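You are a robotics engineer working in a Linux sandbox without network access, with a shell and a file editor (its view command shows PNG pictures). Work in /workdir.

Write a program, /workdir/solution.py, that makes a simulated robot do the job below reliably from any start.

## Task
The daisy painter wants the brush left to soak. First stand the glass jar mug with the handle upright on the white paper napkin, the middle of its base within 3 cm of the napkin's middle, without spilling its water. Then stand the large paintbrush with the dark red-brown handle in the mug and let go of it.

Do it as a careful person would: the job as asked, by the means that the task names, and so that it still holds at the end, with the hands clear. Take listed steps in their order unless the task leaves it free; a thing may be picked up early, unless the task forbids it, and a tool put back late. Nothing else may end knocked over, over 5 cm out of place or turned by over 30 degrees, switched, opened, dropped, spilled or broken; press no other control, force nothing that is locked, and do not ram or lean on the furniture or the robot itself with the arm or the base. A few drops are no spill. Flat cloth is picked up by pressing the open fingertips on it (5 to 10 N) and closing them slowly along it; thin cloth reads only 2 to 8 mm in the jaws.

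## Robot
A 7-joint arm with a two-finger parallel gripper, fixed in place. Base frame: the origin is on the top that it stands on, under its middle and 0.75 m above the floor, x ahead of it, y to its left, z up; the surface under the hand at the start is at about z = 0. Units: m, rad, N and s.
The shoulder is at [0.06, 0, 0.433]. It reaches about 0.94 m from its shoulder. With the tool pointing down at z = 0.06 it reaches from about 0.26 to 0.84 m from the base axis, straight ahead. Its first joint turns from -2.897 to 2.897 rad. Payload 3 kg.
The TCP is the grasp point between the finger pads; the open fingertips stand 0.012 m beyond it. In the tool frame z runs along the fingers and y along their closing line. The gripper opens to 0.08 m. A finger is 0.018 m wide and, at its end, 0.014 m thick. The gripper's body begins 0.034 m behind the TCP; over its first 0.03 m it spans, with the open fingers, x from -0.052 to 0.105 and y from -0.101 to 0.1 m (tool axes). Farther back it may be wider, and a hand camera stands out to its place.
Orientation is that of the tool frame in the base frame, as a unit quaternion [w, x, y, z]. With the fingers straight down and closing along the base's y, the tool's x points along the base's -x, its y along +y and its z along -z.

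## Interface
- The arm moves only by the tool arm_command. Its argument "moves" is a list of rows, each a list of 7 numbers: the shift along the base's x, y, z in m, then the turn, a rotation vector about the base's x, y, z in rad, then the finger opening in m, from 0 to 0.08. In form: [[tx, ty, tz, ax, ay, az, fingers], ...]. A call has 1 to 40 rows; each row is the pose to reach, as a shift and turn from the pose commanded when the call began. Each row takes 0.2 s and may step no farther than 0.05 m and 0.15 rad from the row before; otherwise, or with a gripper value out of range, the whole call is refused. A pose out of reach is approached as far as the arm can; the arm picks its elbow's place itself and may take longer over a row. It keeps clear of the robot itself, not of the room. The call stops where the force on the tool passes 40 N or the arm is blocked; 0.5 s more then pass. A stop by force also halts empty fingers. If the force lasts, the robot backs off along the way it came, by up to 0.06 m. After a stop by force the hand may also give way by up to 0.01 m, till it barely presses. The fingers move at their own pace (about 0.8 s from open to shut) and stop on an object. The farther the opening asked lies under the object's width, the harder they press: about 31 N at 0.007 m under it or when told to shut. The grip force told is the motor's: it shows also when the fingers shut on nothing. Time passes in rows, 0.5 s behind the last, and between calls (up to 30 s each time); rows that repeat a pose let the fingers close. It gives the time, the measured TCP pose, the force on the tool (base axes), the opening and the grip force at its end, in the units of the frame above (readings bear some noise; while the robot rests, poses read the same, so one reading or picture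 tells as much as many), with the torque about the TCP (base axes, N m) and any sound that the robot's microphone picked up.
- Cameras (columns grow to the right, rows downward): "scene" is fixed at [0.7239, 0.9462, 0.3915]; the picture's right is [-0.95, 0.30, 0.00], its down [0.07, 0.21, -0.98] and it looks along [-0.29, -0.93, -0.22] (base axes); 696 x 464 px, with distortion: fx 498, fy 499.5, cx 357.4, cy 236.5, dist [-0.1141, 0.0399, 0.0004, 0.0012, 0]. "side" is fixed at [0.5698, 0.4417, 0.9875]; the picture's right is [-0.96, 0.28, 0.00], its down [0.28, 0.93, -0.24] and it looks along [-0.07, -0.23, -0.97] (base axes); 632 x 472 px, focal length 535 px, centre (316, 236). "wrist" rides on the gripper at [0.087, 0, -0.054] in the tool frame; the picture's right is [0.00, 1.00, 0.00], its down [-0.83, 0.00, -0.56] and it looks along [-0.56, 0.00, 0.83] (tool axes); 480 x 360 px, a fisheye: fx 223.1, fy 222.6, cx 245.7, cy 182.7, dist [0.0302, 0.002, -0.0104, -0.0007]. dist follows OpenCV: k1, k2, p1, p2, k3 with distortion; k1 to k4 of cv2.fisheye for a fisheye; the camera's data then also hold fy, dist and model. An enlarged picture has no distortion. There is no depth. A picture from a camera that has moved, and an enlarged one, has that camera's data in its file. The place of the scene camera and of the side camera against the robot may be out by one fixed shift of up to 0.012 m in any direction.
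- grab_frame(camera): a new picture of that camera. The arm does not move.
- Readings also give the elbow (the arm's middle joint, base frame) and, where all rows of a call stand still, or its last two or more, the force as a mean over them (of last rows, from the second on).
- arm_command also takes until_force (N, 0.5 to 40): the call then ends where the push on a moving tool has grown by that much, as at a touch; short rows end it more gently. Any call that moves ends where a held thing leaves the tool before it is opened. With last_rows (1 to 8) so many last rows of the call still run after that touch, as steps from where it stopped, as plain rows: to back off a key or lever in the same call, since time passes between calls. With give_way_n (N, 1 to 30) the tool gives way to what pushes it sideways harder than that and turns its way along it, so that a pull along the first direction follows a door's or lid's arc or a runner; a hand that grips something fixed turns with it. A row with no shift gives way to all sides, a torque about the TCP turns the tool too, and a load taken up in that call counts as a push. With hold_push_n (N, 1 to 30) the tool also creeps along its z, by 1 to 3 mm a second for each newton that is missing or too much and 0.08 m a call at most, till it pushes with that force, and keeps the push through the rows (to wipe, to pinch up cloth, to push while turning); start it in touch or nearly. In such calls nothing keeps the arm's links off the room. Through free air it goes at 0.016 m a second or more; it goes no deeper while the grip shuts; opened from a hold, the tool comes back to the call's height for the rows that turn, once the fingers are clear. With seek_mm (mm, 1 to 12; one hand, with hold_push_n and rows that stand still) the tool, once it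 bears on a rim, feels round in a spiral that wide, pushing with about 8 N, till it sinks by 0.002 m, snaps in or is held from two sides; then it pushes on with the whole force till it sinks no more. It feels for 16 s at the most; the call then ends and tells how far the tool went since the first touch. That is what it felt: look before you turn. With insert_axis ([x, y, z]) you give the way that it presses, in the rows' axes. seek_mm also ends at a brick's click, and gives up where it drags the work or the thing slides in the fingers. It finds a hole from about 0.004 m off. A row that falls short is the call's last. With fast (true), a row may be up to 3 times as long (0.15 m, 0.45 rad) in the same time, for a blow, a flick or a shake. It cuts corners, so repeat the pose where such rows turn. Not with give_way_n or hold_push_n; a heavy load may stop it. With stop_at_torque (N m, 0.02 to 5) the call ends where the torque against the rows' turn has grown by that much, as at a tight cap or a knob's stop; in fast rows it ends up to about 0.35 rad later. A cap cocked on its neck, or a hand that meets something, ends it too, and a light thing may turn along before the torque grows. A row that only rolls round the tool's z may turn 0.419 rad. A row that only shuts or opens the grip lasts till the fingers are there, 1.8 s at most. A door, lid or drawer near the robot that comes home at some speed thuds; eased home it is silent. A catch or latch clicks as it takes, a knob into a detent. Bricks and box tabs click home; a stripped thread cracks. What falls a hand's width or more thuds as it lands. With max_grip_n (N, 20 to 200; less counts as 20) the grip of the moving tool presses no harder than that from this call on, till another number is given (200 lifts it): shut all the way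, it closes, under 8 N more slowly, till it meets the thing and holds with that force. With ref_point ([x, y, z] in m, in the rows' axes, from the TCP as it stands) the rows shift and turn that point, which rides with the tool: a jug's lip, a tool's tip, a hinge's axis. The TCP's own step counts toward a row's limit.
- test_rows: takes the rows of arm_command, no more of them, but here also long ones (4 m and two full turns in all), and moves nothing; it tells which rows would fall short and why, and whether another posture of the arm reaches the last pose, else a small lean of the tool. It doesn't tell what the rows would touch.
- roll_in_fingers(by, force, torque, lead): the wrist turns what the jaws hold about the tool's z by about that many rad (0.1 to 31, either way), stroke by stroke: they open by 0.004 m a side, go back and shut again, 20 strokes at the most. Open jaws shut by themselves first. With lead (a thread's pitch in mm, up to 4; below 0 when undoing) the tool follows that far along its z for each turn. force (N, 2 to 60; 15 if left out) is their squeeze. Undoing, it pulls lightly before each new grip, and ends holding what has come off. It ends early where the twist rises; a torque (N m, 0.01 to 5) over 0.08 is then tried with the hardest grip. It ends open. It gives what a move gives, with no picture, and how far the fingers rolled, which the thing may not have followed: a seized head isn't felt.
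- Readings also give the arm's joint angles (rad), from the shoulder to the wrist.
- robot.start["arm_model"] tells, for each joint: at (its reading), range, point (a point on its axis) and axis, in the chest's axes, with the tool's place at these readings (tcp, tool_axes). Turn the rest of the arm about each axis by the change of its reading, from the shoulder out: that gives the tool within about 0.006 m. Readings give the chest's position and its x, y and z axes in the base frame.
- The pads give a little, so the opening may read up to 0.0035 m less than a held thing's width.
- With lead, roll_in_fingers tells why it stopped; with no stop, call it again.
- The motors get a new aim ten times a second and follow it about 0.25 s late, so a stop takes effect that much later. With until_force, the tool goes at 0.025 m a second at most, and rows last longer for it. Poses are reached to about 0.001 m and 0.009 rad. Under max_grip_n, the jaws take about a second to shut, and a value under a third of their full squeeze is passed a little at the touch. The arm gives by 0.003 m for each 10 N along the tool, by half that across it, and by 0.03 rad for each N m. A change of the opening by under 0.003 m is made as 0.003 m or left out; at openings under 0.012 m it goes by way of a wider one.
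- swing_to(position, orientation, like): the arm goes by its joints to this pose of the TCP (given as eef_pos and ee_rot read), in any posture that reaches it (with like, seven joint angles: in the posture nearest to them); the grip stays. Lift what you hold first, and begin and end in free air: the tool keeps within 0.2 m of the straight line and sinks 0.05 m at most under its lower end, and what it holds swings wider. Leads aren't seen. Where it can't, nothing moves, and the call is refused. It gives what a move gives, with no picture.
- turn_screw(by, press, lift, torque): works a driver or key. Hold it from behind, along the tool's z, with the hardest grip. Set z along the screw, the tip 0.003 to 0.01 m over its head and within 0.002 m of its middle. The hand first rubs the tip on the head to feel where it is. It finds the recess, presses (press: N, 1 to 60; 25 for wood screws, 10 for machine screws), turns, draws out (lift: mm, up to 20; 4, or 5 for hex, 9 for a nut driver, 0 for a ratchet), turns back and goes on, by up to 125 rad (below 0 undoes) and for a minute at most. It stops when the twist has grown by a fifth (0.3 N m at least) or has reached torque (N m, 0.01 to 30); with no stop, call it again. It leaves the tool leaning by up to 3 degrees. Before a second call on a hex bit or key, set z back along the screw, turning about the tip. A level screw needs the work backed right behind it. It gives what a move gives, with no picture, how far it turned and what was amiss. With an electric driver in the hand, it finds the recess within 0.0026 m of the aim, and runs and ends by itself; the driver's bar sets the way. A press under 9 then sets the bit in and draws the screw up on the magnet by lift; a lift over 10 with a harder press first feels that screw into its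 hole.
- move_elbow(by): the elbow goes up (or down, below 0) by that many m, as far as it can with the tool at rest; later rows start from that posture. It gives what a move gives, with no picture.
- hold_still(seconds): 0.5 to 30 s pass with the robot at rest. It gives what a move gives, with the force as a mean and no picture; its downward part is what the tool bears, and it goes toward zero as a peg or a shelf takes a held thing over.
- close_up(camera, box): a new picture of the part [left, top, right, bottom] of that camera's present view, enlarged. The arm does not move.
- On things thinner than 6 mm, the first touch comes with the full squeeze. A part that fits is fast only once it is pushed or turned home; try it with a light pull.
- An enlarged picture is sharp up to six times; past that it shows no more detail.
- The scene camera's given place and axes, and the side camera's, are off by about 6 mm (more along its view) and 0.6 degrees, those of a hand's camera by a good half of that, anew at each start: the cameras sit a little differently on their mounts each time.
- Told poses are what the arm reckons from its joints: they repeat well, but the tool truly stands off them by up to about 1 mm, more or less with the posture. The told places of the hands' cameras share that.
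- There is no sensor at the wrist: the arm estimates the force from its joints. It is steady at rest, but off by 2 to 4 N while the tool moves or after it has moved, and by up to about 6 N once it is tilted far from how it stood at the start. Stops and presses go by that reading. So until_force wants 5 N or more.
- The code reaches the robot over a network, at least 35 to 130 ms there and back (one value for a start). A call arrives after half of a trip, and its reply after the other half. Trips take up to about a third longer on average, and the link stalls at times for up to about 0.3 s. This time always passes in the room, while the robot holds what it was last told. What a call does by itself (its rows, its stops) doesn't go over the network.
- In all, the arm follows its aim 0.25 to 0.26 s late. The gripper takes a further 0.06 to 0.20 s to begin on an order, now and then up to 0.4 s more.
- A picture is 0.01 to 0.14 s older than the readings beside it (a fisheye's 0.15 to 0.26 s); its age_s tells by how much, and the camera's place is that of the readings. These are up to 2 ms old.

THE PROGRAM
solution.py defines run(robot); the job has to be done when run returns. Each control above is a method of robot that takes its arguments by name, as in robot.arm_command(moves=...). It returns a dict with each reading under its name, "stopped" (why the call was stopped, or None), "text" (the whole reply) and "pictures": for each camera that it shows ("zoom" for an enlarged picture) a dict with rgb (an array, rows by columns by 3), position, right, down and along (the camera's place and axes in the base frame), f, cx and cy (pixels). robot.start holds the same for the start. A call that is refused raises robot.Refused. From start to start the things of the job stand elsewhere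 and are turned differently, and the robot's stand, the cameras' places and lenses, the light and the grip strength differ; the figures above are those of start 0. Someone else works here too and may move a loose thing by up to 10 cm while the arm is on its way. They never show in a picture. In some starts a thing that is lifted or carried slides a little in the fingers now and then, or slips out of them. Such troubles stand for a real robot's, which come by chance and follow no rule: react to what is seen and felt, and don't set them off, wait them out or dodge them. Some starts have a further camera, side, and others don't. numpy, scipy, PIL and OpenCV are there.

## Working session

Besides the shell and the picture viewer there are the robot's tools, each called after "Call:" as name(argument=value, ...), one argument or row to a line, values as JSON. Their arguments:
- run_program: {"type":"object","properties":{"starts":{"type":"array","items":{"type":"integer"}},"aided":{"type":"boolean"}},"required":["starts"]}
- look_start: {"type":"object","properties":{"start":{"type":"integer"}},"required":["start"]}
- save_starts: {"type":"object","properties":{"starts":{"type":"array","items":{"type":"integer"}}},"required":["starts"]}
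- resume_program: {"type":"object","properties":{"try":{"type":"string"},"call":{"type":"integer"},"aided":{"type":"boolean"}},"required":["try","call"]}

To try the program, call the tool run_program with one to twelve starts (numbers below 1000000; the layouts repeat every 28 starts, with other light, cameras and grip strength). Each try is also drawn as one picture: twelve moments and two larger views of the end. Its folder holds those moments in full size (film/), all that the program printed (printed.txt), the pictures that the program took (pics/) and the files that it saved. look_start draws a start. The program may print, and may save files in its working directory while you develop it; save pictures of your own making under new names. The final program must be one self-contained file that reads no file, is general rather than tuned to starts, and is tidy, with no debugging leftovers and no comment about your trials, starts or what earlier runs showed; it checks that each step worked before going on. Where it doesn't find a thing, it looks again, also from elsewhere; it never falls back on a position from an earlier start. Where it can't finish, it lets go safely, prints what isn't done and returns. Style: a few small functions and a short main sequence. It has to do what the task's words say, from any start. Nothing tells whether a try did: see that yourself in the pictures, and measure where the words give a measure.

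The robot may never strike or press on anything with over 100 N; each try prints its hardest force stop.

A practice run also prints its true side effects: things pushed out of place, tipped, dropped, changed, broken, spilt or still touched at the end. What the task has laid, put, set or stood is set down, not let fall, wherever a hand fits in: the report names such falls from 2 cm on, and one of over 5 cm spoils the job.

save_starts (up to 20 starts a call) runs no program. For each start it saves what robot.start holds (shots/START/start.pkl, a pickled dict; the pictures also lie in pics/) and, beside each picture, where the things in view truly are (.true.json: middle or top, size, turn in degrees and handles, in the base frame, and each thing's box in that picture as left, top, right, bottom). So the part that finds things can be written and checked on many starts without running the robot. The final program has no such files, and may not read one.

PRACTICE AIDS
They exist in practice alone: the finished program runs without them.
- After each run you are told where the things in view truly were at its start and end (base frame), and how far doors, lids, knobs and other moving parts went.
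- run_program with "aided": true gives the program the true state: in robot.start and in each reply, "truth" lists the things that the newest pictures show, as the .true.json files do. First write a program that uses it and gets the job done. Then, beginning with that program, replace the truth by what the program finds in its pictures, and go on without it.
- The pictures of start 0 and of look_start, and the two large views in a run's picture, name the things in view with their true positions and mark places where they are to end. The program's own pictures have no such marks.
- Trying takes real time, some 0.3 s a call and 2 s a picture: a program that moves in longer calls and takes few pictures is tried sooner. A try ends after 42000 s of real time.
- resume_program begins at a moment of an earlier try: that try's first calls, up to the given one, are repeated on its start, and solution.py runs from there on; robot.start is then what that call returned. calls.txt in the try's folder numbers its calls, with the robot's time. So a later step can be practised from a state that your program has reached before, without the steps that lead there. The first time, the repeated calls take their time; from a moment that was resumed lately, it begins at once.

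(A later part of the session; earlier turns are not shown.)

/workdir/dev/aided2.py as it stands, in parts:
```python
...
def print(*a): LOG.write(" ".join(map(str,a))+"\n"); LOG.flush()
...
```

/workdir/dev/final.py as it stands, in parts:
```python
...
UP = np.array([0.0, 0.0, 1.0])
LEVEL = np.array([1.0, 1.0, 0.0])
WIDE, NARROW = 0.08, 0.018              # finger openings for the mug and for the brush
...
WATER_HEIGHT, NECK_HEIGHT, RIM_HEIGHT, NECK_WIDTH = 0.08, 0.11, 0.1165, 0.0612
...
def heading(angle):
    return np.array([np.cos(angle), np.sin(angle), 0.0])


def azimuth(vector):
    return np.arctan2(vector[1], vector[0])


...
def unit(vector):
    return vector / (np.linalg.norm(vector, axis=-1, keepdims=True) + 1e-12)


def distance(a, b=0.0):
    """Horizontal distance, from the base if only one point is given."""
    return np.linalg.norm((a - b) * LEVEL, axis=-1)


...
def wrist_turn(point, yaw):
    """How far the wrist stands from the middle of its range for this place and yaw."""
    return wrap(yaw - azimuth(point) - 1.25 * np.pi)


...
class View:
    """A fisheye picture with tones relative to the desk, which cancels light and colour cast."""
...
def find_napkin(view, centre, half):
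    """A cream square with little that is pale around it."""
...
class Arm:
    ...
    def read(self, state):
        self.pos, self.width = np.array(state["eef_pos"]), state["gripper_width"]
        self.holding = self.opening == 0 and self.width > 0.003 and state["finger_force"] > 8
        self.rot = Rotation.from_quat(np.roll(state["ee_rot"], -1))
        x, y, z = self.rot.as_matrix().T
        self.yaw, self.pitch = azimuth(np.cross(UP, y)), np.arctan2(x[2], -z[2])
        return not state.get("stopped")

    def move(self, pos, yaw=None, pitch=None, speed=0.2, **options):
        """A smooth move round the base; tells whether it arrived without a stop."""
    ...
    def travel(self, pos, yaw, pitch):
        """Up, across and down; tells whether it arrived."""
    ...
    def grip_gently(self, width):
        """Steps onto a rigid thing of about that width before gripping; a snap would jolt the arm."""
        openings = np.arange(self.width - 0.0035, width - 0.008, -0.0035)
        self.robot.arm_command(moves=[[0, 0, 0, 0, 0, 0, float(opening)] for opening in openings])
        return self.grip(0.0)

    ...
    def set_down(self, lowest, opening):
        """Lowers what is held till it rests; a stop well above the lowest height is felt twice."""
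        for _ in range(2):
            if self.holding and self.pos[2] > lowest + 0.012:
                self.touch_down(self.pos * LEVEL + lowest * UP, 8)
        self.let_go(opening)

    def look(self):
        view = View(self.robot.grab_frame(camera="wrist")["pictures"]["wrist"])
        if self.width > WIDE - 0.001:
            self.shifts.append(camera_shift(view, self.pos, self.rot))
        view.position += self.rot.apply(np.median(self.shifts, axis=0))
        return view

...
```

View /workdir/dev/m.png

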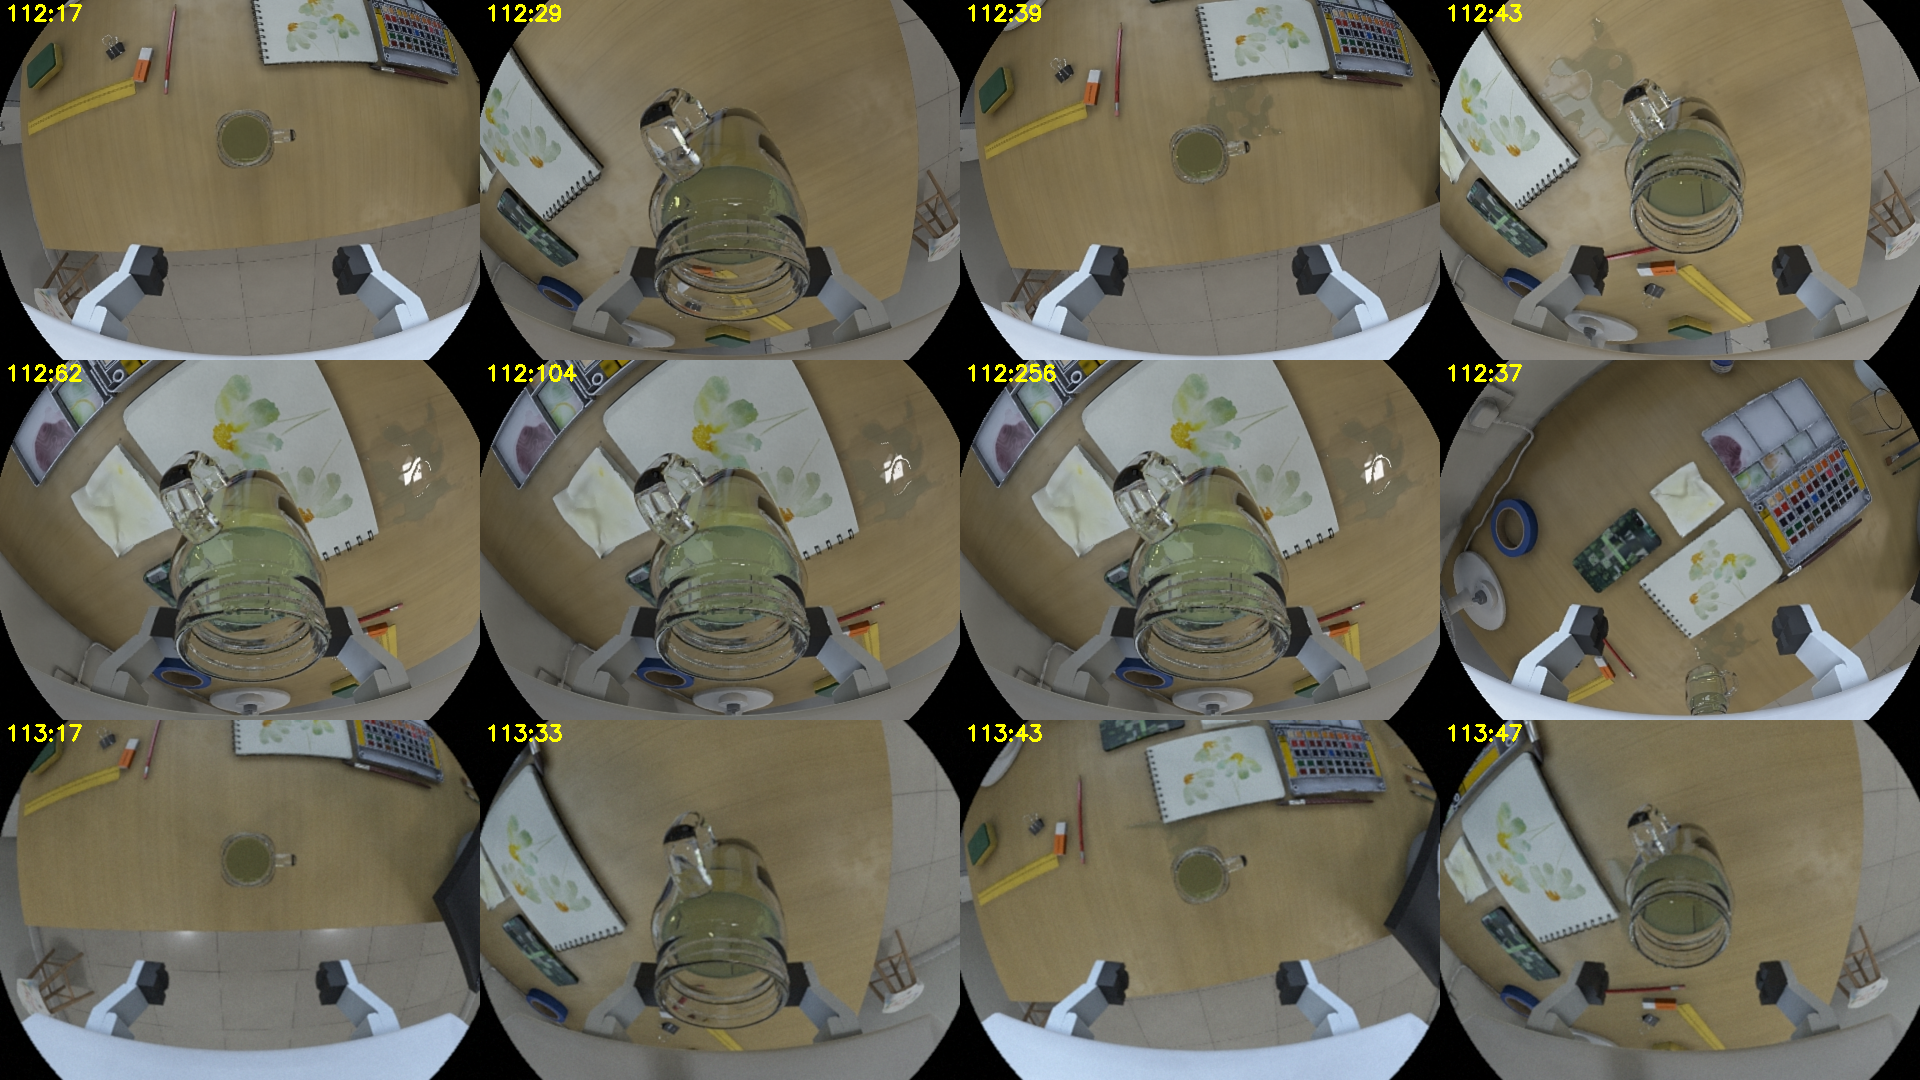

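```bash
cd /workdir; cat > dev/nap.py <<'E'
import sys,json,cv2,numpy as np,glob
sys.path.insert(0,'dev')
from final import *
def load(f):
    j=json.load(open(f[:-4]+'.json')); j['rgb']=cv2.imread(f)[:,:,::-1].copy(); return View(j)
if __name__=='__main__':
  for k in (62,104,143,181,219,256):
    v=load(f'runs/032_start112/pics/{k:03d}_wrist.png'); print(k,find_napkin(v,np.array([0.685,0.11,0]),0.2))
E
python3 dev/nap.py; python3 - <<'E'
import pickle
L=pickle.load(open('/workdir/runs/028_start71/log.pkl','rb'))
for r in L[6:14]:
    print(r['tag'],r['pos'],[t for t in r['truth'] if 'mug' in t['name'] or 'water' in t['name']])
print([t for r in L[:3] for t in r['truth'] if 'pan' not in t['name']][:40])
E
grep -B3 -A6 "left the tool" runs/028_start71/trace.txt | head -12;  grep -B3 -A6 "left the tool" runs/028_start97/trace.txt | head -12
```

```text
62 (np.float32(0.6273362), array([0.685, 0.107, 0.   ]))
104 (np.float32(0.60323685), array([0.685, 0.107, 0.   ]))
143 (np.float32(0.6275866), array([0.682, 0.107, 0.   ]))
181 (np.float32(0.6073997), array([0.685, 0.107, 0.   ]))
219 (np.float32(0.6428257), array([0.685, 0.107, 0.   ]))
256 (np.float32(0.6159285), array([0.685, 0.107, 0.   ]))
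carry_mug [0.5335 0.0537 0.1105] [{'name': 'glass jar mug', 'centre': [0.549, 0.053, 0.059], 'size': [0.109, 0.076, 0.118], 'yaw': 0.0, 'tilt': 0, 'foot_top_z': [0.0, 0.118]}]
carry [0.5335 0.0537 0.1105] [{'name': 'glass jar mug', 'centre': [0.549, 0.053, 0.059], 'size': [0.109, 0.076, 0.118], 'yaw': 0.0, 'tilt': 0, 'foot_top_z': [0.0, 0.118]}]
locate [0.3484 0.45   0.287 ] [{'name': 'glass jar mug', 'centre': [0.547, 0.053, 0.059], 'size': [0.109, 0.076, 0.118], 'yaw': -2.0, 'tilt': 0, 'foot_top_z': [0.0, 0.118]}]
locate [0.5277 0.1109 0.2878] [{'name': 'glass jar mug', 'centre': [0.547, 0.053, 0.059], 'size': [0.109, 0.076, 0.118], 'yaw': -2.0, 'tilt': 0, 'foot_top_z': [0.0, 0.118]}]
grasp_mug [0.5318 0.0545 0.1544] [{'name': 'glass jar mug', 'centre': [0.547, 0.053, 0.059], 'size': [0.109, 0.076, 0.118], 'yaw': -2.0, 'tilt': 0, 'foot_top_z': [0.0, 0.118]}]
carry_mug [0.532  0.0547 0.1106] [{'name': 'glass jar mug', 'centre': [0.547, 0.053, 0.059], 'size': [0.109, 0.076, 0.118], 'yaw': -3.0, 'tilt': 0, 'foot_top_z': [0.0, 0.118]}]
carry [0.532  0.0547 0.1106] [{'name': 'glass jar mug', 'centre': [0.547, 0.053, 0.059], 'size': [0.109, 0.076, 0.118], 'yaw': -3.0, 'tilt': 0, 'foot_top_z': [0.0, 0.118]}]
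carry [0.5318 0.0539 0.1325] [{'name': 'glass jar mug', 'centre': [0.547, 0.052, 0.081], 'size': [0.109, 0.076, 0.118], 'yaw': -3.0, 'tilt': 0, 'foot_top_z': [0.022, 0.14]}]
[{'name': 'glass jar mug', 'centre': [0.548, 0.055, 0.059], 'size': [0.109, 0.076, 0.118], 'yaw': 0.0, 'tilt': 0, 'foot_top_z': [0.0, 0.118]}, {'name': 'paper napkin', 'centre': [0.387, 0.405, 0.003], 'corners': [[0.432, 0.449, 0.001], [0.346, 0.449, 0.007], [0.345, 0.357, 0.0], [0.435, 0.364, 0.0]], 'top_z': 0.015, 'own_corners': [[0.345, 0.357, 0.0], [0.346, 0.357, 0.001], [0.35, 0.36, 0.015], [0.345, 0.365, 0.012]], 'lies_open': 0.24}, {'name': 'large round paintbrush', 'centre': [0.546, 0.186, 0.005], 'size': [0.225, 0.011, 0.011], 'yaw': 178.0, 'tilt': 1, 'foot_top_z': [-0.002, 0.012]}, {'name': 'daisy painting', 'centre': [0.345, 0.27, 0.011], 'corners': [[0.445, 0.346, 0.011], [0.24, 0.339, 0.011], [0.244, 0.194, 0.011], [0.45, 0.2, 0.011]], 'top_z': 0.011, 'own_corners': [[0.244, 0.194, 0.011], [0.45, 0.2, 0.011], [0.445, 0.346, 0.011], [0.24, 0.339, 0.011]], 'lies_open': 1.0}, {'name': 'sketchbook', 'centre': [0.347, 0.27, 0.007], 'size': [0.222, 0.146, 0.014], 'yaw': 2.0, 'tilt': 0, 'foot_top_z': [0.0, 0.014]}, {'name': 'short sponge piece', 'centre': [0.48, 0.313, 0.007], 'corners': [[0.488, 0.319, 0.009], [0.473, 0.319, 0.008], [0.473, 0.308, 0.005], [0.488, 0.308, 0.005]], 'top_z': 0.012}, {'name': 'long sponge strip', 'centre': [0.48, 0.27, 0.007], 'corners': [[0.488, 0.305, 0.007], [0.473, 0.305, 0.007], [0.473, 0.235, 0.007], [0.488, 0.235, 0.007]], 'top_z': 0.012}, {'name': 'glass jar mug', 'centre': [0.548, 0.055, 0.059], 'size': [0.109, 0.076, 0.118], 'yaw': 0.0, 'tilt': 0, 'foot_top_z': [0.0, 0.118]}, {'name': 'paper napkin', 'centre': [0.387, 0.405, 0.003], 'corners': [[0.432, 0.449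, 0.001], [0.346, 0.449, 0.007], [0.345, 0.357, 0.0], [0.435, 0.364, 0.0]], 'top_z': 0.015, 'own_corners': [[0.345, 0.357, 0.0], [0.346, 0.357, 0.001], [0.35, 0.36, 0.015], [0.345, 0.365, 0.012]], 'lies_open': 0.24}, {'name': 'large round paintbrush', 'centre': [0.546, 0.186, 0.005], 'size': [0.225, 0.011, 0.011], 'yaw': 178.0, 'tilt': 1, 'foot_top_z': [-0.002, 0.012]}, {'name': 'phone', 'centre': [0.235, 0.405, 0.005], 'size': [0.158, 0.078, 0.01], 'yaw': 2.0, 'tilt': 0, 'foot_top_z': [0.0, 0.01]}, {'name': 'desk fan plug', 'centre': [0.23, 0.708, 0.13], 'size': [0.036, 0.04, 0.043], 'yaw': 0.0, 'tilt': 90, 'foot_top_z': [0.11, 0.15]}, {'name': 'daisy painting', 'centre': [0.345, 0.27, 0.011], 'corners': [[0.445, 0.346, 0.011], [0.24, 0.339, 0.011], [0.244, 0.194, 0.011], [0.45, 0.2, 0.011]], 'top_z': 0.011, 'own_corners': [[0.244, 0.194, 0.011], [0.45, 0.2, 0.011], [0.445, 0.346, 0.011], [0.24, 0.339, 0.011]], 'lies_open': 1.0}, {'name': 'sketchbook', 'centre': [0.347, 0.27, 0.007], 'size': [0.222, 0.146, 0.014], 'yaw': 2.0, 'tilt': 0, 'foot_top_z': [0.0, 0.014]}, {'name': 'short sponge piece', 'centre': [0.48, 0.313, 0.007], 'corners': [[0.488, 0.319, 0.009], [0.473, 0.319, 0.008], [0.473, 0.308, 0.005], [0.488, 0.308, 0.005]], 'top_z': 0.012}, {'name': 'lid', 'centre': [0.58, 0.57, 0.063], 'size': [0.027, 0.027, 0.014], 'yaw': -15.0, 'tilt': 0, 'foot_top_z': [0.056, 0.07]}, {'name': 'long sponge strip', 'centre': [0.48, 0.27, 0.007], 'corners': [[0.488, 0.305, 0.007], [0.473, 0.305, 0.007], [0.473, 0.235, 0.007], [0.488, 0.235, 0.007]], 'top_z': 0.012}, {'name': 'glass jar mug', 'centre': [0.548, 0.055, 0.059], 'size': [0.109, 0.076, 0.118], 'yaw': 0.0, 'tilt': 0, 'foot_top_z': [0.0, 0.118]}, {'name': 'paper napkin', 'centre': [0.387, 0.405, 0.003], 'corners': [[0.432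, 0.449, 0.001], [0.346, 0.449, 0.007], [0.345, 0.357, 0.0], [0.435, 0.364, 0.0]], 'top_z': 0.015, 'own_corners': [[0.345, 0.357, 0.0], [0.346, 0.357, 0.001], [0.35, 0.36, 0.015], [0.345, 0.365, 0.012]], 'lies_open': 0.24}, {'name': 'large round paintbrush', 'centre': [0.546, 0.186, 0.005], 'size': [0.225, 0.011, 0.011], 'yaw': 178.0, 'tilt': 1, 'foot_top_z': [-0.002, 0.012]}, {'name': 'desk fan vanes', 'centre': [-0.118, 0.533, 0.265], 'moves': 'turns', 'axis': [-0.88, 0.47, 0.0], 'pivot': [-0.141, 0.545, 0.265], 'now': 0.0, 'shut_open': [0.0, 180.0]}, {'name': 'desk fan plug', 'centre': [0.23, 0.708, 0.13], 'size': [0.036, 0.04, 0.043], 'yaw': 0.0, 'tilt': 90, 'foot_top_z': [0.11, 0.15]}, {'name': 'desk fan', 'centre': [-0.154, 0.552, 0.2], 'size': [0.268, 0.22, 0.399], 'yaw': 62.0, 'tilt': 0, 'foot_top_z': [0.0, 0.399], 'handles': [[-0.15, 0.55, 0.138]]}, {'name': 'masking tape', 'centre': [0.09, 0.57, 0.013], 'size': [0.112, 0.112, 0.025], 'yaw': 0.0, 'tilt': 0, 'foot_top_z': [0.0, 0.025]}, {'name': 'desk fan speed dial', 'centre': [-0.092, 0.519, 0.047], 'handles': [[-0.092, 0.519, 0.046]], 'moves': 'turns', 'axis': [0.0, 0.0, -1.0], 'pivot': [-0.092, 0.519, 0.036], 'now': 0.0, 'shut_open': [0.0, 120.0]}]
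look 6 carry_mug r mug[0.549, 0.053, 0.059]0.0 apkin[0.387, 0.405, 0.003] brush[0.546, 0.186, 0.005]178.0
look 7 carry r mug[0.549, 0.053, 0.059]0.0 apkin[0.387, 0.405, 0.003] brush[0.546, 0.186, 0.005]178.0
  mug_slide -> 0.000
  37.6 mv n5 [0.5336, 0.0531, 0.1321] F [0.7, 1.5, -0.3] w 0.0362 ff 0.0 stopped in row 5: the held thing left the tool; the commanded pose is now the measured one 
  39.1 mv n2 [0.5334, 0.053, 0.1322] F [0.5, 1.1, 0.0] w 0.0398 ff 0.0  
  40.5 mv n4 [0.5334, 0.053, 0.1721] F [0.1, 1.0, 0.1] w 0.0398 ff 0.1  
  42.0 mv n5 [0.533, 0.0531, 0.288] F [-0.3, 0.7, -2.4] w 0.0798 ff 0.1  
  47.6 mv n25 [0.3484, 0.45, 0.287] F [0.5, -0.7, -0.4] w 0.0798 ff 0.1  
look 8 locate r mug[0.547, 0.053, 0.059]-2.0 apkin[0.387, 0.405, 0.003] brush[0.546, 0.186, 0.005]178.0
  find_napkin -> (0.844, [0.388, 0.4068, 0.0])
--
  147.3 mv n2 [0.5872, 0.1579, 0.0132] F [0.5, 1.8, 1.0] w 0.008 ff 43.2  
look 5 carry_mug r mug[0.289, 0.313, 0.059]-135.0 apkin[0.613, 0.112, 0.003] brush[0.347, 0.155, 0.005]43.0
look 6 carry r mug[0.289, 0.313, 0.059]-135.0 apkin[0.613, 0.112, 0.003] brush[0.347, 0.155, 0.005]43.0
  mug_slide -> 0.000
  34.1 mv n5 [0.3004, 0.3234, 0.1331] F [0.9, -0.1, 2.1] w 0.0439 ff 0.0 stopped in row 5: the held thing left the tool; the commanded pose is now the measured one 
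  35.6 mv n2 [0.3005, 0.3234, 0.1331] F [1.1, -0.2, 2.2] w 0.0476 ff 0.0  
  37.0 mv n4 [0.3004, 0.3233, 0.1732] F [1.6, -0.3, 1.1] w 0.0476 ff 0.0  
  38.6 mv n5 [0.3007, 0.323, 0.288] F [1.2, 0.0, 4.3] w 0.0796 ff 0.0  
  41.5 mv n12 [0.6031, 0.1687, 0.2878] F [0.1, 0.0, 0.6] w 0.0796 ff 0.0  
look 7 locate r mug[0.289, 0.312, 0.059]-135.0 apkin[0.613, 0.112, 0.003] brush[0.347, 0.155, 0.005]43.0
  find_napkin -> (0.873, [0.6133, 0.1082, 0.0])
```

```bash
cd /workdir; cat > dev/probe.py <<'E'

import pickle
LIFT, SPEED, CYCLES = 0.022, 0.04, 16
def run(robot):
    robot.start["pictures"]["wrist"] = robot.grab_frame(camera="wrist")["pictures"]["wrist"]
    class P:
        start = robot.start
        def arm_command(self, **k): self.r = robot.arm_command(**k); return self.r
        def grab_frame(self, **k): self.g = robot.grab_frame(**k); return self.g
    p = P(); arm = Arm(p); pics = []
    def true():
        m = [t for t in p.g["truth"] if "jar mug" in t["name"]][0]
        return np.array(m["centre"]) - 0.0165 * heading(np.radians(m["yaw"])), m
    arm.look(); home = true()[0] * LEVEL; side = np.array([1.0, 0, 0])
    for i in range(CYCLES):
        arm.look(); mug = true()[0] * LEVEL
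        arm.opening = WIDE
        yaw = min(azimuth(side) + np.array([-0.5, 0.5]) * np.pi, key=lambda yaw: abs(wrist_turn(mug, yaw)))
        if i == 0: arm.travel(mug + 0.155 * UP, yaw, 0.0)
        arm.move(mug + 0.155 * UP, yaw, 0.0); arm.move(mug + NECK_HEIGHT * UP, speed=0.05); arm.grip_gently(NECK_WIDTH)
        way = -side if mug[0] > home[0] - 0.06 else side; out = []
        for leg in range(4):
            t0 = p.r["time_s"]; p0 = arm.pos
            ok = arm.move(mug + (0.11 + LIFT) * UP + way * 0.06 * min(leg, 4 - leg), speed=0.04 if leg == 0 else SPEED)
            arm.look(); c, m = true(); sl = arm.pos[2] - 0.11 - m["foot_top_z"][0]
            if not ok or sl > 0.002:
                out.append(f"leg{leg} {'LOST' if not arm.holding else 'slid'} {sl:.3f} moved {distance(arm.pos, p0):.3f} off {(c - arm.pos)[:2].round(3) * way[0]} tilt {m['tilt']} w {arm.width} {p.r.get('heard') or ''}")
            if not ok: break
        arm.set_down(NECK_HEIGHT - 0.008, WIDE)
        if out:
            print(i, *out); pics.append(robot.grab_frame(camera="scene")["pictures"]["scene"]["rgb"])
    pickle.dump(pics, open("pics.pkl", "wb"))
E
cat dev/final.py dev/probe.py > solution.py; sed -n 12,17p runs/032_start112/calls.txt
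```

```text
12 19.6 s arm_command
13 21.3 s arm_command
14 21.4 s grab_frame
15 27.0 s arm_command
16 28.7 s arm_command
17 28.8 s grab_frame
```

Call:
resume_program(
  try="032_start112",
  call=13,
  aided=true,
)

```text
start 112: the program ran to its end; ended at 336 s after 250 calls; force stops 1, the hardest at 40 N; side effects: none; picture: runs/033_start112/film.png
truly, at the start (base frame, m): glass jar mug middle [0.57, 0.466, 0.059], turned -135.0 degrees; paper napkin middle [0.684, 0.112, 0.003], its own corners [[0.681, 0.175, 0.0], [0.68, 0.175, 0.001], [0.679, 0.17, 0.015], [0.685, 0.17, 0.012]], 24% lying open; large round paintbrush middle [0.417, 0.154, 0.005], turned 43.0 degrees; lid middle [0.665, -0.141, 0.063], turned -150.0 degrees; gamboge paint pan middle [0.481, 0.025, 0.007], turned -135.0 degrees; deep yellow paint pan middle [0.492, 0.036, 0.007], turned -135.0 degrees; yellow orange paint pan middle [0.466, 0.01, 0.007], turned -135.0 degrees; mid yellow paint pan middle [0.507, 0.051, 0.007], turned -135.0 degrees; orange paint pan middle [0.454, -0.002, 0.007], turned -135.0 degrees; paint box lid middle [0.549, -0.032, 0.002], turned to 180.0 degrees (shut 0.0, open 180.0); lemon yellow paint pan middle [0.519, 0.063, 0.007], turned -135.0 degrees; madder paint pan middle [0.467, 0.039, 0.007], turned -135.0 degrees; carmine paint pan middle [0.478, 0.051, 0.007], turned -135.0 degrees; maroon paint pan middle [0.452, 0.024, 0.007], turned -134.0 degrees; crimson paint pan middle [0.493, 0.066, 0.007], turned -135.0 degrees; red orange paint pan middle [0.439, -0.017, 0.007], turned -136.0 degrees
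truly, at the end (base frame, m): glass jar mug middle [0.556, 0.47, 0.059], turned -138.0 degrees; paper napkin middle [0.684, 0.112, 0.003], its own corners [[0.681, 0.175, 0.0], [0.68, 0.175, 0.001], [0.679, 0.17, 0.015], [0.685, 0.17, 0.012]], 24% lying open; large round paintbrush middle [0.417, 0.154, 0.005], turned 43.0 degrees; pencil middle [0.785, 0.431, 0.004], turned -53.0 degrees; eraser middle [0.802, 0.484, 0.006], turned -64.0 degrees; daisy painting middle [0.619, 0.237, 0.011], its own corners [[0.636, 0.362, 0.011], [0.495, 0.212, 0.011], [0.602, 0.112, 0.011], [0.742, 0.262, 0.011]], 100% lying open; sketchbook middle [0.617, 0.235, 0.007], turned -133.0 degrees; binder clip middle [0.886, 0.487, 0.005], turned -115.0 degrees; long sponge strip middle [0.523, 0.141, 0.007]; red ochre paint pan middle [0.49, 0.145, 0.007], turned -45.0 degrees; phone middle [0.792, 0.219, 0.005], turned -133.0 degrees; emerald paint pan middle [0.501, 0.133, 0.007], turned -45.0 degrees; burnt sienna paint pan middle [0.475, 0.13, 0.007], turned -46.0 degrees; deep violet paint pan middle [0.517, 0.118, 0.007], turned -134.0 degrees; pan tray middle [0.481, 0.124, 0.007], turned -45.0 degrees; ruler middle [0.898, 0.637, 0.002], turned -132.0 degrees
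truly, parts that move: paint box lid turns from 0 (shut) to 180 (open) degrees: 180 at the start, 180 to 180 on the way, 180 at the end
0 leg1 LOST 0.021 moved 0.042 off [-0.029 -0.001] tilt 0 w 0.0 
2 leg1 LOST 0.022 moved 0.047 off [-0.026 -0.001] tilt 0 w 0.0 
7 leg2 LOST 0.022 moved 0.052 off [-0.026 -0.001] tilt 0 w 0.0024
```

```bash
cd /workdir; cp dev/probe.py dev/cycle_mug.py; cat > dev/probe.py <<'E'

import pickle
LIFT, SPEED = 0.022, 0.04
def run(robot):
    s = robot.start
    arm = Arm.__new__(Arm); arm.opening = 0.0; arm.read(s)
    class P:
        def arm_command(self, **k): self.r = robot.arm_command(**k); return self.r
    p = arm.robot = P(); pics = []
    def show():
        g = robot.grab_frame(camera="wrist"); pics.append(g["pictures"]["wrist"]["rgb"])
        m = [t for t in g["truth"] if "jar mug" in t["name"]][0]
        print(arm.pos, arm.width, m["centre"], m["yaw"], m["tilt"], m["foot_top_z"])
    show()
    napkin = np.array([0.685, 0.11, 0]); origin = arm.pos.copy(); side = unit((origin - napkin) * LEVEL); goal = napkin + 0.125 * side
    if LIFT != 0.022: arm.move(arm.pos + (LIFT - 0.022) * UP, speed=0.04)
    for spot in np.linspace(arm.pos, goal, int(distance(arm.pos, goal) / 0.07) + 2)[1:2]:
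        ok = arm.move(spot * LEVEL + arm.pos[2] * UP, speed=SPEED)
        print(p.r["text"][-420:].replace("\n", "; ")); show(); show(); show()
    pickle.dump(pics, open("pics.pkl", "wb"))
E
cat dev/final.py dev/probe.py > solution.py
```

```text
(no output)
```

Call:
resume_program(
  try="032_start112",
  call=23,
  aided=true,
)

```text
start 112: the program ran to its end; ended at 41 s after 5 calls; force stops 0; side effects: rinse jar is still touched; picture: runs/034_start112/film.png
truly, at the start (base frame, m): glass jar mug middle [0.57, 0.466, 0.059], turned -135.0 degrees; paper napkin middle [0.684, 0.112, 0.003], its own corners [[0.681, 0.175, 0.0], [0.68, 0.175, 0.001], [0.679, 0.17, 0.015], [0.685, 0.17, 0.012]], 24% lying open; large round paintbrush middle [0.417, 0.154, 0.005], turned 43.0 degrees; lid middle [0.665, -0.141, 0.063], turned -150.0 degrees; gamboge paint pan middle [0.481, 0.025, 0.007], turned -135.0 degrees; deep yellow paint pan middle [0.492, 0.036, 0.007], turned -135.0 degrees; yellow orange paint pan middle [0.466, 0.01, 0.007], turned -135.0 degrees; mid yellow paint pan middle [0.507, 0.051, 0.007], turned -135.0 degrees; orange paint pan middle [0.454, -0.002, 0.007], turned -135.0 degrees; paint box lid middle [0.549, -0.032, 0.002], turned to 180.0 degrees (shut 0.0, open 180.0); lemon yellow paint pan middle [0.519, 0.063, 0.007], turned -135.0 degrees; madder paint pan middle [0.467, 0.039, 0.007], turned -135.0 degrees; carmine paint pan middle [0.478, 0.051, 0.007], turned -135.0 degrees; maroon paint pan middle [0.452, 0.024, 0.007], turned -134.0 degrees; crimson paint pan middle [0.493, 0.066, 0.007], turned -135.0 degrees; red orange paint pan middle [0.439, -0.017, 0.007], turned -136.0 degrees
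truly, at the end (base frame, m): glass jar mug middle [0.586, 0.404, 0.081], turned -135.0 degrees; paper napkin middle [0.684, 0.112, 0.003], its own corners [[0.681, 0.175, 0.0], [0.68, 0.175, 0.001], [0.679, 0.17, 0.015], [0.685, 0.17, 0.012]], 24% lying open; large round paintbrush middle [0.417, 0.154, 0.005], turned 43.0 degrees; daisy painting middle [0.619, 0.237, 0.011], its own corners [[0.636, 0.362, 0.011], [0.495, 0.212, 0.011], [0.602, 0.112, 0.011], [0.742, 0.262, 0.011]], 100% lying open; sketchbook middle [0.617, 0.235, 0.007], turned -133.0 degrees; pencil middle [0.785, 0.431, 0.004], turned -53.0 degrees; eraser middle [0.802, 0.484, 0.006], turned -64.0 degrees; phone middle [0.792, 0.219, 0.005], turned -133.0 degrees; long sponge strip middle [0.523, 0.141, 0.007]; red ochre paint pan middle [0.49, 0.145, 0.007], turned -45.0 degrees; binder clip middle [0.886, 0.487, 0.005], turned -115.0 degrees; emerald paint pan middle [0.501, 0.133, 0.007], turned -45.0 degrees; short sponge piece middle [0.554, 0.111, 0.007]; deep violet paint pan middle [0.517, 0.118, 0.007], turned -134.0 degrees; burnt sienna paint pan middle [0.475, 0.13, 0.007], turned -46.0 degrees; pan tray middle [0.481, 0.124, 0.007], turned -45.0 degrees
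truly, parts that move: paint box lid turns from 0 (shut) to 180 (open) degrees: 180 at the start, 180 to 180 on the way, 180 at the end
[0.5816 0.4794 0.1314] 0.061 [0.569, 0.466, 0.08] -135.0 0 [0.021, 0.139]
.132]; ee_rot: [0.002, -0.135, 0.991, 0.0]; contact_force: [0.1, 2.4, -4.3]; wrist_torque: [-0.12, -0.06, 0.06]; gripper_width: 0.061; finger_force: 36.1; joint angles: [0.543, 0.831, 0.129, 1.639, -0.155, 0.677, 0.482]; elbow: [0.3009, 0.1581, 0.586]; joints allow a turn about the tool's z of: [2.094, -4.538]; chest position: [-0.0001, 0.0, 0.4329]; chest axes: [[1.0, 0.0, -0.0001], [0.0, 1.0, -0.0001], [0.0001, 0.0001, 1.0]]
[0.5987 0.4173 0.132 ] 0.061 [0.586, 0.404, 0.081] -135.0 0 [0.022, 0.14]
[0.5987 0.4173 0.132 ] 0.061 [0.586, 0.404, 0.081] -135.0 0 [0.022, 0.14]
[0.5987 0.4173 0.132 ] 0.061 [0.586, 0.404, 0.081] -135.0 0 [0.022, 0.14]
```

```bash
cd /workdir; cat > dev/probe.py <<'E'

import pickle
def run(robot):
    s = robot.start; pics = []
    print(s["text"].replace("\n", "; ")[:260], "...", s["text"].replace("\n", "; ")[-300:])
    for i in range(6):
        g = robot.grab_frame(camera="wrist" if i % 2 == 0 else "scene"); pics.append(list(g["pictures"].values())[0]["rgb"])
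        m = [t for t in g["truth"] if "jar mug" in t["name"]][0]
        print(m["centre"], m["yaw"], m["tilt"], m["foot_top_z"])
    print(sorted({t["name"] for t in g["truth"] if "pan" not in t["name"]}))
    pickle.dump(pics, open("pics.pkl", "wb"))
E
cat dev/final.py dev/probe.py > solution.py
```

```text
(no output)
```

Call:
resume_program(
  try="032_start112",
  call=25,
  aided=true,
)

```text
start 112: the program ran to its end; ended at 41 s after 6 calls; force stops 0; side effects: rinse jar is still touched; picture: runs/035_start112/film.png
truly, at the start (base frame, m): glass jar mug middle [0.57, 0.466, 0.059], turned -135.0 degrees; paper napkin middle [0.684, 0.112, 0.003], its own corners [[0.681, 0.175, 0.0], [0.68, 0.175, 0.001], [0.679, 0.17, 0.015], [0.685, 0.17, 0.012]], 24% lying open; large round paintbrush middle [0.417, 0.154, 0.005], turned 43.0 degrees; lid middle [0.665, -0.141, 0.063], turned -150.0 degrees; gamboge paint pan middle [0.481, 0.025, 0.007], turned -135.0 degrees; deep yellow paint pan middle [0.492, 0.036, 0.007], turned -135.0 degrees; yellow orange paint pan middle [0.466, 0.01, 0.007], turned -135.0 degrees; mid yellow paint pan middle [0.507, 0.051, 0.007], turned -135.0 degrees; orange paint pan middle [0.454, -0.002, 0.007], turned -135.0 degrees; paint box lid middle [0.549, -0.032, 0.002], turned to 180.0 degrees (shut 0.0, open 180.0); lemon yellow paint pan middle [0.519, 0.063, 0.007], turned -135.0 degrees; madder paint pan middle [0.467, 0.039, 0.007], turned -135.0 degrees; carmine paint pan middle [0.478, 0.051, 0.007], turned -135.0 degrees; maroon paint pan middle [0.452, 0.024, 0.007], turned -134.0 degrees; crimson paint pan middle [0.493, 0.066, 0.007], turned -135.0 degrees; red orange paint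 pan middle [0.439, -0.017, 0.007], turned -136.0 degrees
truly, at the end (base frame, m): glass jar mug middle [0.587, 0.404, 0.081], turned -135.0 degrees; paper napkin middle [0.684, 0.112, 0.003], its own corners [[0.681, 0.175, 0.0], [0.68, 0.175, 0.001], [0.679, 0.17, 0.015], [0.685, 0.17, 0.012]], 24% lying open; large round paintbrush middle [0.417, 0.154, 0.005], turned 43.0 degrees; daisy painting middle [0.619, 0.237, 0.011], its own corners [[0.636, 0.362, 0.011], [0.495, 0.212, 0.011], [0.602, 0.112, 0.011], [0.742, 0.262, 0.011]], 100% lying open; sketchbook middle [0.617, 0.235, 0.007], turned -133.0 degrees; pencil middle [0.785, 0.431, 0.004], turned -53.0 degrees; eraser middle [0.802, 0.484, 0.006], turned -64.0 degrees; phone middle [0.792, 0.219, 0.005], turned -133.0 degrees; long sponge strip middle [0.523, 0.141, 0.007]; red ochre paint pan middle [0.49, 0.145, 0.007], turned -45.0 degrees; binder clip middle [0.886, 0.487, 0.005], turned -115.0 degrees; emerald paint pan middle [0.501, 0.133, 0.007], turned -45.0 degrees; short sponge piece middle [0.554, 0.111, 0.007]; deep violet paint pan middle [0.517, 0.118, 0.007], turned -134.0 degrees; burnt sienna paint pan middle [0.475, 0.13, 0.007], turned -46.0 degrees; pan tray middle [0.481, 0.124, 0.007], turned -45.0 degrees
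truly, parts that move: paint box lid turns from 0 (shut) to 180 (open) degrees: 180 at the start, 180 to 180 on the way, 180 at the end
time_s: 40.4; eef_pos: [0.5996, 0.417, 0.1328]; ee_rot: [0.002, -0.135, 0.991, 0.0]; contact_force: [0.3, 2.4, -4.4]; wrist_torque: [-0.11, -0.04, 0.09]; gripper_width: 0.061; finger_force: 36.1; joint angles: [0.541, 0.831, 0.131, 1.637, -0.154, 0.681, 0.48]; ... 0.061; finger_force: 36.1; joint angles: [0.541, 0.831, 0.131, 1.637, -0.154, 0.681, 0.48]; elbow: [0.302, 0.1579, 0.586]; joints allow a turn about the tool's z of: [2.094, -4.538]; chest position: [-0.0001, 0.0, 0.4329]; chest axes: [[1.0, 0.0, -0.0001], [0.0, 1.0, -0.0001], [0.0001, 0.0001, 1.0]]
[0.587, 0.404, 0.081] -135.0 0 [0.022, 0.141]
[0.587, 0.404, 0.081] -135.0 0 [0.022, 0.141]
[0.587, 0.404, 0.081] -135.0 0 [0.022, 0.141]
[0.587, 0.404, 0.081] -135.0 0 [0.022, 0.141]
[0.587, 0.404, 0.081] -135.0 0 [0.022, 0.141]
[0.587, 0.404, 0.081] -135.0 0 [0.022, 0.141]
['binder clip', 'daisy painting', 'eraser', 'glass jar mug', 'large round paintbrush', 'long sponge strip', 'paper napkin', 'pencil', 'phone', 'short sponge piece', 'sketchbook']
```

Call:
resume_program(
  try="032_start113",
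  call=27,
  aided=true,
)

```text
start 113: the program ran to its end; ended at 49 s after 6 calls; force stops 1, the hardest at 40 N; side effects: something was spilt; picture: runs/036_start113/film.png
truly, at the start (base frame, m): glass jar mug middle [0.409, 0.401, 0.059], turned -135.0 degrees; paper napkin middle [0.613, 0.041, 0.003], its own corners [[0.61, 0.104, 0.0], [0.609, 0.104, 0.001], [0.609, 0.099, 0.015], [0.615, 0.099, 0.012]], 24% lying open; large round paintbrush middle [0.347, 0.084, 0.005], turned 43.0 degrees; daisy painting middle [0.548, 0.167, 0.011], its own corners [[0.565, 0.291, 0.011], [0.425, 0.141, 0.011], [0.531, 0.042, 0.011], [0.672, 0.192, 0.011]], 100% lying open; sketchbook middle [0.546, 0.165, 0.007], turned -133.0 degrees; long sponge strip middle [0.453, 0.07, 0.007]; red ochre paint pan middle [0.419, 0.074, 0.007], turned -45.0 degrees; emerald paint pan middle [0.431, 0.062, 0.007], turned -45.0 degrees; burnt sienna paint pan middle [0.405, 0.06, 0.007], turned -46.0 degrees; deep violet paint pan middle [0.446, 0.047, 0.007], turned -134.0 degrees; viridian paint pan middle [0.416, 0.048, 0.007], turned -45.0 degrees; pan tray middle [0.41, 0.054, 0.007], turned -45.0 degrees; short sponge piece middle [0.483, 0.04, 0.007]; violet paint pan middle [0.435, 0.036, 0.007], turned -135.0 degrees; scarlet paint pan middle [0.461, 0.033, 0.007], turned -135.0 degrees; raw sienna paint pan middle [0.39, 0.045, 0.007], turned -46.0 degrees
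truly, at the end (base frame, m): glass jar mug middle [0.458, 0.315, 0.059], turned -128.0 degrees; paper napkin middle [0.613, 0.041, 0.003], its own corners [[0.61, 0.104, 0.0], [0.609, 0.104, 0.001], [0.609, 0.099, 0.015], [0.615, 0.099, 0.012]], 24% lying open; large round paintbrush middle [0.347, 0.084, 0.005], turned 43.0 degrees; daisy painting middle [0.548, 0.167, 0.011], its own corners [[0.565, 0.291, 0.011], [0.425, 0.141, 0.011], [0.531, 0.042, 0.011], [0.672, 0.192, 0.011]], 100% lying open; sketchbook middle [0.546, 0.165, 0.007], turned -133.0 degrees; long sponge strip middle [0.453, 0.07, 0.007]; red ochre paint pan middle [0.419, 0.074, 0.007], turned -45.0 degrees; pencil middle [0.714, 0.361, 0.004], turned -53.0 degrees; emerald paint pan middle [0.431, 0.062, 0.007], turned -45.0 degrees; burnt sienna paint pan middle [0.405, 0.06, 0.007], turned -46.0 degrees; deep violet paint pan middle [0.446, 0.047, 0.007], turned -134.0 degrees; pan tray middle [0.41, 0.054, 0.007], turned -45.0 degrees; viridian paint pan middle [0.416, 0.048, 0.007], turned -45.0 degrees; short sponge piece middle [0.483, 0.04, 0.007]; violet paint pan middle [0.435, 0.036, 0.007], turned -135.0 degrees; scarlet paint pan middle [0.461, 0.033, 0.007], turned -135.0 degrees
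time_s: 48.5; eef_pos: [0.4773, 0.3088, 0.136]; ee_rot: [0.003, -0.238, 0.971, -0.002]; contact_force: [2.6, 0.3, -1.1]; wrist_torque: [-0.2, 0.29, 0.0]; gripper_width: 0.0662; finger_force: 0.0; joint angles: [0.599, 0.483, 0.031, 2.304, -0.059, 0.349, 0.202] ... ition: [-0.0001, -0.0002, 0.4332]; chest axes: [[1.0, 0.0, -0.0001], [0.0, 1.0, -0.0001], [0.0001, 0.0001, 1.0]]; stops so far: 1, the hardest at 40 N; stopped in row 10: the force on the tool passed its limit at 40 N (the readings are from after the stop); the commanded pose is now the measured one
[0.458, 0.315, 0.059] -129.0 0 [0.0, 0.118]
[0.458, 0.315, 0.059] -128.0 0 [0.0, 0.118]
[0.458, 0.315, 0.059] -128.0 0 [0.0, 0.118]
[0.458, 0.315, 0.059] -128.0 0 [0.0, 0.118]
[0.458, 0.315, 0.059] -128.0 0 [0.0, 0.118]
[0.458, 0.315, 0.059] -128.0 0 [0.0, 0.118]
['daisy painting', 'glass jar mug', 'large round paintbrush', 'long sponge strip', 'paper napkin', 'pencil', 'short sponge piece', 'sketchbook']
```

```bash
cd /workdir; python3 - <<'E'
s=open('dev/cycle_mug.py').read()
s=s.replace("LIFT, SPEED, CYCLES = 0.022, 0.04, 16","LIFT, SPEED, CYCLES = 0.029, 0.04, 60")
s=s.replace("""{p.r.get('heard') or ''}")""","""yaw {m['yaw'] - yaw0:.0f} z {arm.pos[2]} {(p.r['stopped'] or '')[17:60]}")""")
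s=s.replace("arm.look(); mug = true()[0] * LEVEL\n","arm.look(); mug = true()[0] * LEVEL; yaw0 = true()[1]['yaw']\n")
s=s.replace("for leg in range(4):","for leg in range(3):")
open('dev/cycle_mug.py','w').write(s)
E
cat dev/final.py dev/cycle_mug.py > solution.py
```

```text
(no output)
```

Call:
resume_program(
  try="032_start112",
  call=13,
  aided=true,
)

```text
start 112: the program ran to its end; ended at 1079 s after 809 calls; force stops 4, the hardest at 40 N; side effects: spilled 9 ml or g; something was spilt; picture: runs/037_start112/film.png
truly, at the start (base frame, m): glass jar mug middle [0.57, 0.466, 0.059], turned -135.0 degrees; paper napkin middle [0.684, 0.112, 0.003], its own corners [[0.681, 0.175, 0.0], [0.68, 0.175, 0.001], [0.679, 0.17, 0.015], [0.685, 0.17, 0.012]], 24% lying open; large round paintbrush middle [0.417, 0.154, 0.005], turned 43.0 degrees; lid middle [0.665, -0.141, 0.063], turned -150.0 degrees; gamboge paint pan middle [0.481, 0.025, 0.007], turned -135.0 degrees; deep yellow paint pan middle [0.492, 0.036, 0.007], turned -135.0 degrees; yellow orange paint pan middle [0.466, 0.01, 0.007], turned -135.0 degrees; mid yellow paint pan middle [0.507, 0.051, 0.007], turned -135.0 degrees; orange paint pan middle [0.454, -0.002, 0.007], turned -135.0 degrees; paint box lid middle [0.549, -0.032, 0.002], turned to 180.0 degrees (shut 0.0, open 180.0); lemon yellow paint pan middle [0.519, 0.063, 0.007], turned -135.0 degrees; madder paint pan middle [0.467, 0.039, 0.007], turned -135.0 degrees; carmine paint pan middle [0.478, 0.051, 0.007], turned -135.0 degrees; maroon paint pan middle [0.452, 0.024, 0.007], turned -134.0 degrees; crimson paint pan middle [0.493, 0.066, 0.007], turned -135.0 degrees; red orange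 paint pan middle [0.439, -0.017, 0.007], turned -136.0 degrees
truly, at the end (base frame, m): glass jar mug middle [0.429, 0.495, 0.059], turned -127.0 degrees; paper napkin middle [0.684, 0.112, 0.003], its own corners [[0.681, 0.175, 0.0], [0.68, 0.175, 0.001], [0.679, 0.17, 0.015], [0.685, 0.17, 0.012]], 24% lying open; large round paintbrush middle [0.417, 0.154, 0.005], turned 43.0 degrees; daisy painting middle [0.619, 0.237, 0.011], its own corners [[0.636, 0.362, 0.011], [0.495, 0.212, 0.011], [0.602, 0.112, 0.011], [0.742, 0.262, 0.011]], 100% lying open; sketchbook middle [0.617, 0.235, 0.007], turned -133.0 degrees; pencil middle [0.785, 0.431, 0.004], turned -53.0 degrees; eraser middle [0.802, 0.484, 0.006], turned -64.0 degrees; red ochre paint pan middle [0.49, 0.145, 0.007], turned -45.0 degrees; long sponge strip middle [0.523, 0.141, 0.007]; burnt sienna paint pan middle [0.475, 0.13, 0.007], turned -46.0 degrees; emerald paint pan middle [0.501, 0.133, 0.007], turned -45.0 degrees; pan tray middle [0.481, 0.124, 0.007], turned -45.0 degrees; viridian paint pan middle [0.487, 0.119, 0.007], turned -45.0 degrees; raw sienna paint pan middle [0.461, 0.116, 0.007], turned -46.0 degrees; deep violet paint pan middle [0.517, 0.118, 0.007], turned -134.0 degrees; deep green paint pan middle [0.473, 0.104, 0.007], turned -45.0 degrees
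truly, parts that move: paint box lid turns from 0 (shut) to 180 (open) degrees: 180 at the start, 180 to 180 on the way, 180 at the end
3 leg1 LOST 0.029 moved 0.059 off [-0.018  0.001] tilt 0 w 0.0003 yaw 0 z 0.1388  the held thing left the tool; the commande
7 leg1 LOST 0.030 moved 0.058 off [-0.025 -0.012] tilt 0 w 0.0 yaw -6 z 0.1398  the held thing left the tool; the commande
11 leg1 LOST 0.029 moved 0.050 off [-0.025 -0.002] tilt 0 w 0.0227 yaw -2 z 0.1389  the held thing left the tool; the commande
17 leg0 LOST 0.029 moved 0.001 off [-0.    -0.002] tilt 0 w 0.0235 yaw -1 z 0.1386  the held thing left the tool; the commande
19 leg0 LOST 0.029 moved 0.001 off [-0.001 -0.002] tilt 0 w 0.0221 yaw 0 z 0.1388  the held thing left the tool; the commande
25 leg0 slid 0.002 moved 0.002 off [-0.  0.] tilt 0 w 0.0605 yaw 0 z 0.138 
30 leg0 LOST 0.029 moved 0.002 off [ 0.001 -0.   ] tilt 0 w 0.0278 yaw 0 z 0.1387  the held thing left the tool; the commande
34 leg0 LOST 0.029 moved 0.001 off [ 0.002 -0.001] tilt 0 w 0.0192 yaw 0 z 0.1389  the held thing left the tool; the commande
40 leg1 LOST 0.029 moved 0.059 off [-0.023  0.002] tilt 0 w 0.0092 yaw -4 z 0.1393  the held thing left the tool; the commande
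48 leg2 LOST 0.030 moved 0.043 off [-0.022  0.001] tilt 0 w 0.0135 yaw 11 z 0.1395  the held thing left the tool; the commande
49 leg0 LOST 0.028 moved 0.001 off [-0.001  0.002] tilt 0 w 0.0076 yaw 0 z 0.1384  the held thing left the tool; the commande
50 leg2 LOST 0.029 moved 0.043 off [-0.025 -0.001] tilt 0 w 0.0205 yaw 0 z 0.1391  the held thing left the tool; the commande
54 leg2 LOST 0.030 moved 0.021 off [-0.015  0.008] tilt 0 w 0.0 yaw 7 z 0.1397  the held thing left the tool; the commande
55 leg0 LOST 0.029 moved 0.001 off [0.002 0.002] tilt 0 w 0.0243 yaw 0 z 0.1385  the held thing left the tool; the commande
56 leg0 LOST 0.028 moved 0.001 off [-0.     0.001] tilt 0 w 0.0 yaw 1 z 0.138  the held thing left the tool; the commande
57 leg2 LOST 0.030 moved 0.055 off [-0.024 -0.   ] tilt 0 w 0.027 yaw 0 z 0.1395  the held thing left the tool; the commande
```

```bash
cd /workdir; cat > dev/pud.py <<'E'
import sys,pickle,cv2,numpy as np
P=pickle.load(open(f'runs/{sys.argv[1]}/pics.pkl','rb'))
print(len(P),P[0].shape)
ims=[cv2.putText(cv2.resize(p[:,:,::-1],None,fx=0.55,fy=0.55),str(i),(5,20),0,0.7,(0,255,255),2) for i,p in enumerate(P)]
while len(ims)%4: ims.append(ims[0]*0)
cv2.imwrite('dev/m.png',np.vstack([np.hstack(ims[i:i+4]) for i in range(0,len(ims),4)]))
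E
python3 dev/pud.py 037_start112; sed -i 's/LIFT, SPEED, CYCLES = .*/LIFT, SPEED, CYCLES = 0.010, 0.04, 60/' dev/cycle_mug.py; cat dev/final.py dev/cycle_mug.py > solution.py
```

```text
16 (464, 696, 3)
```

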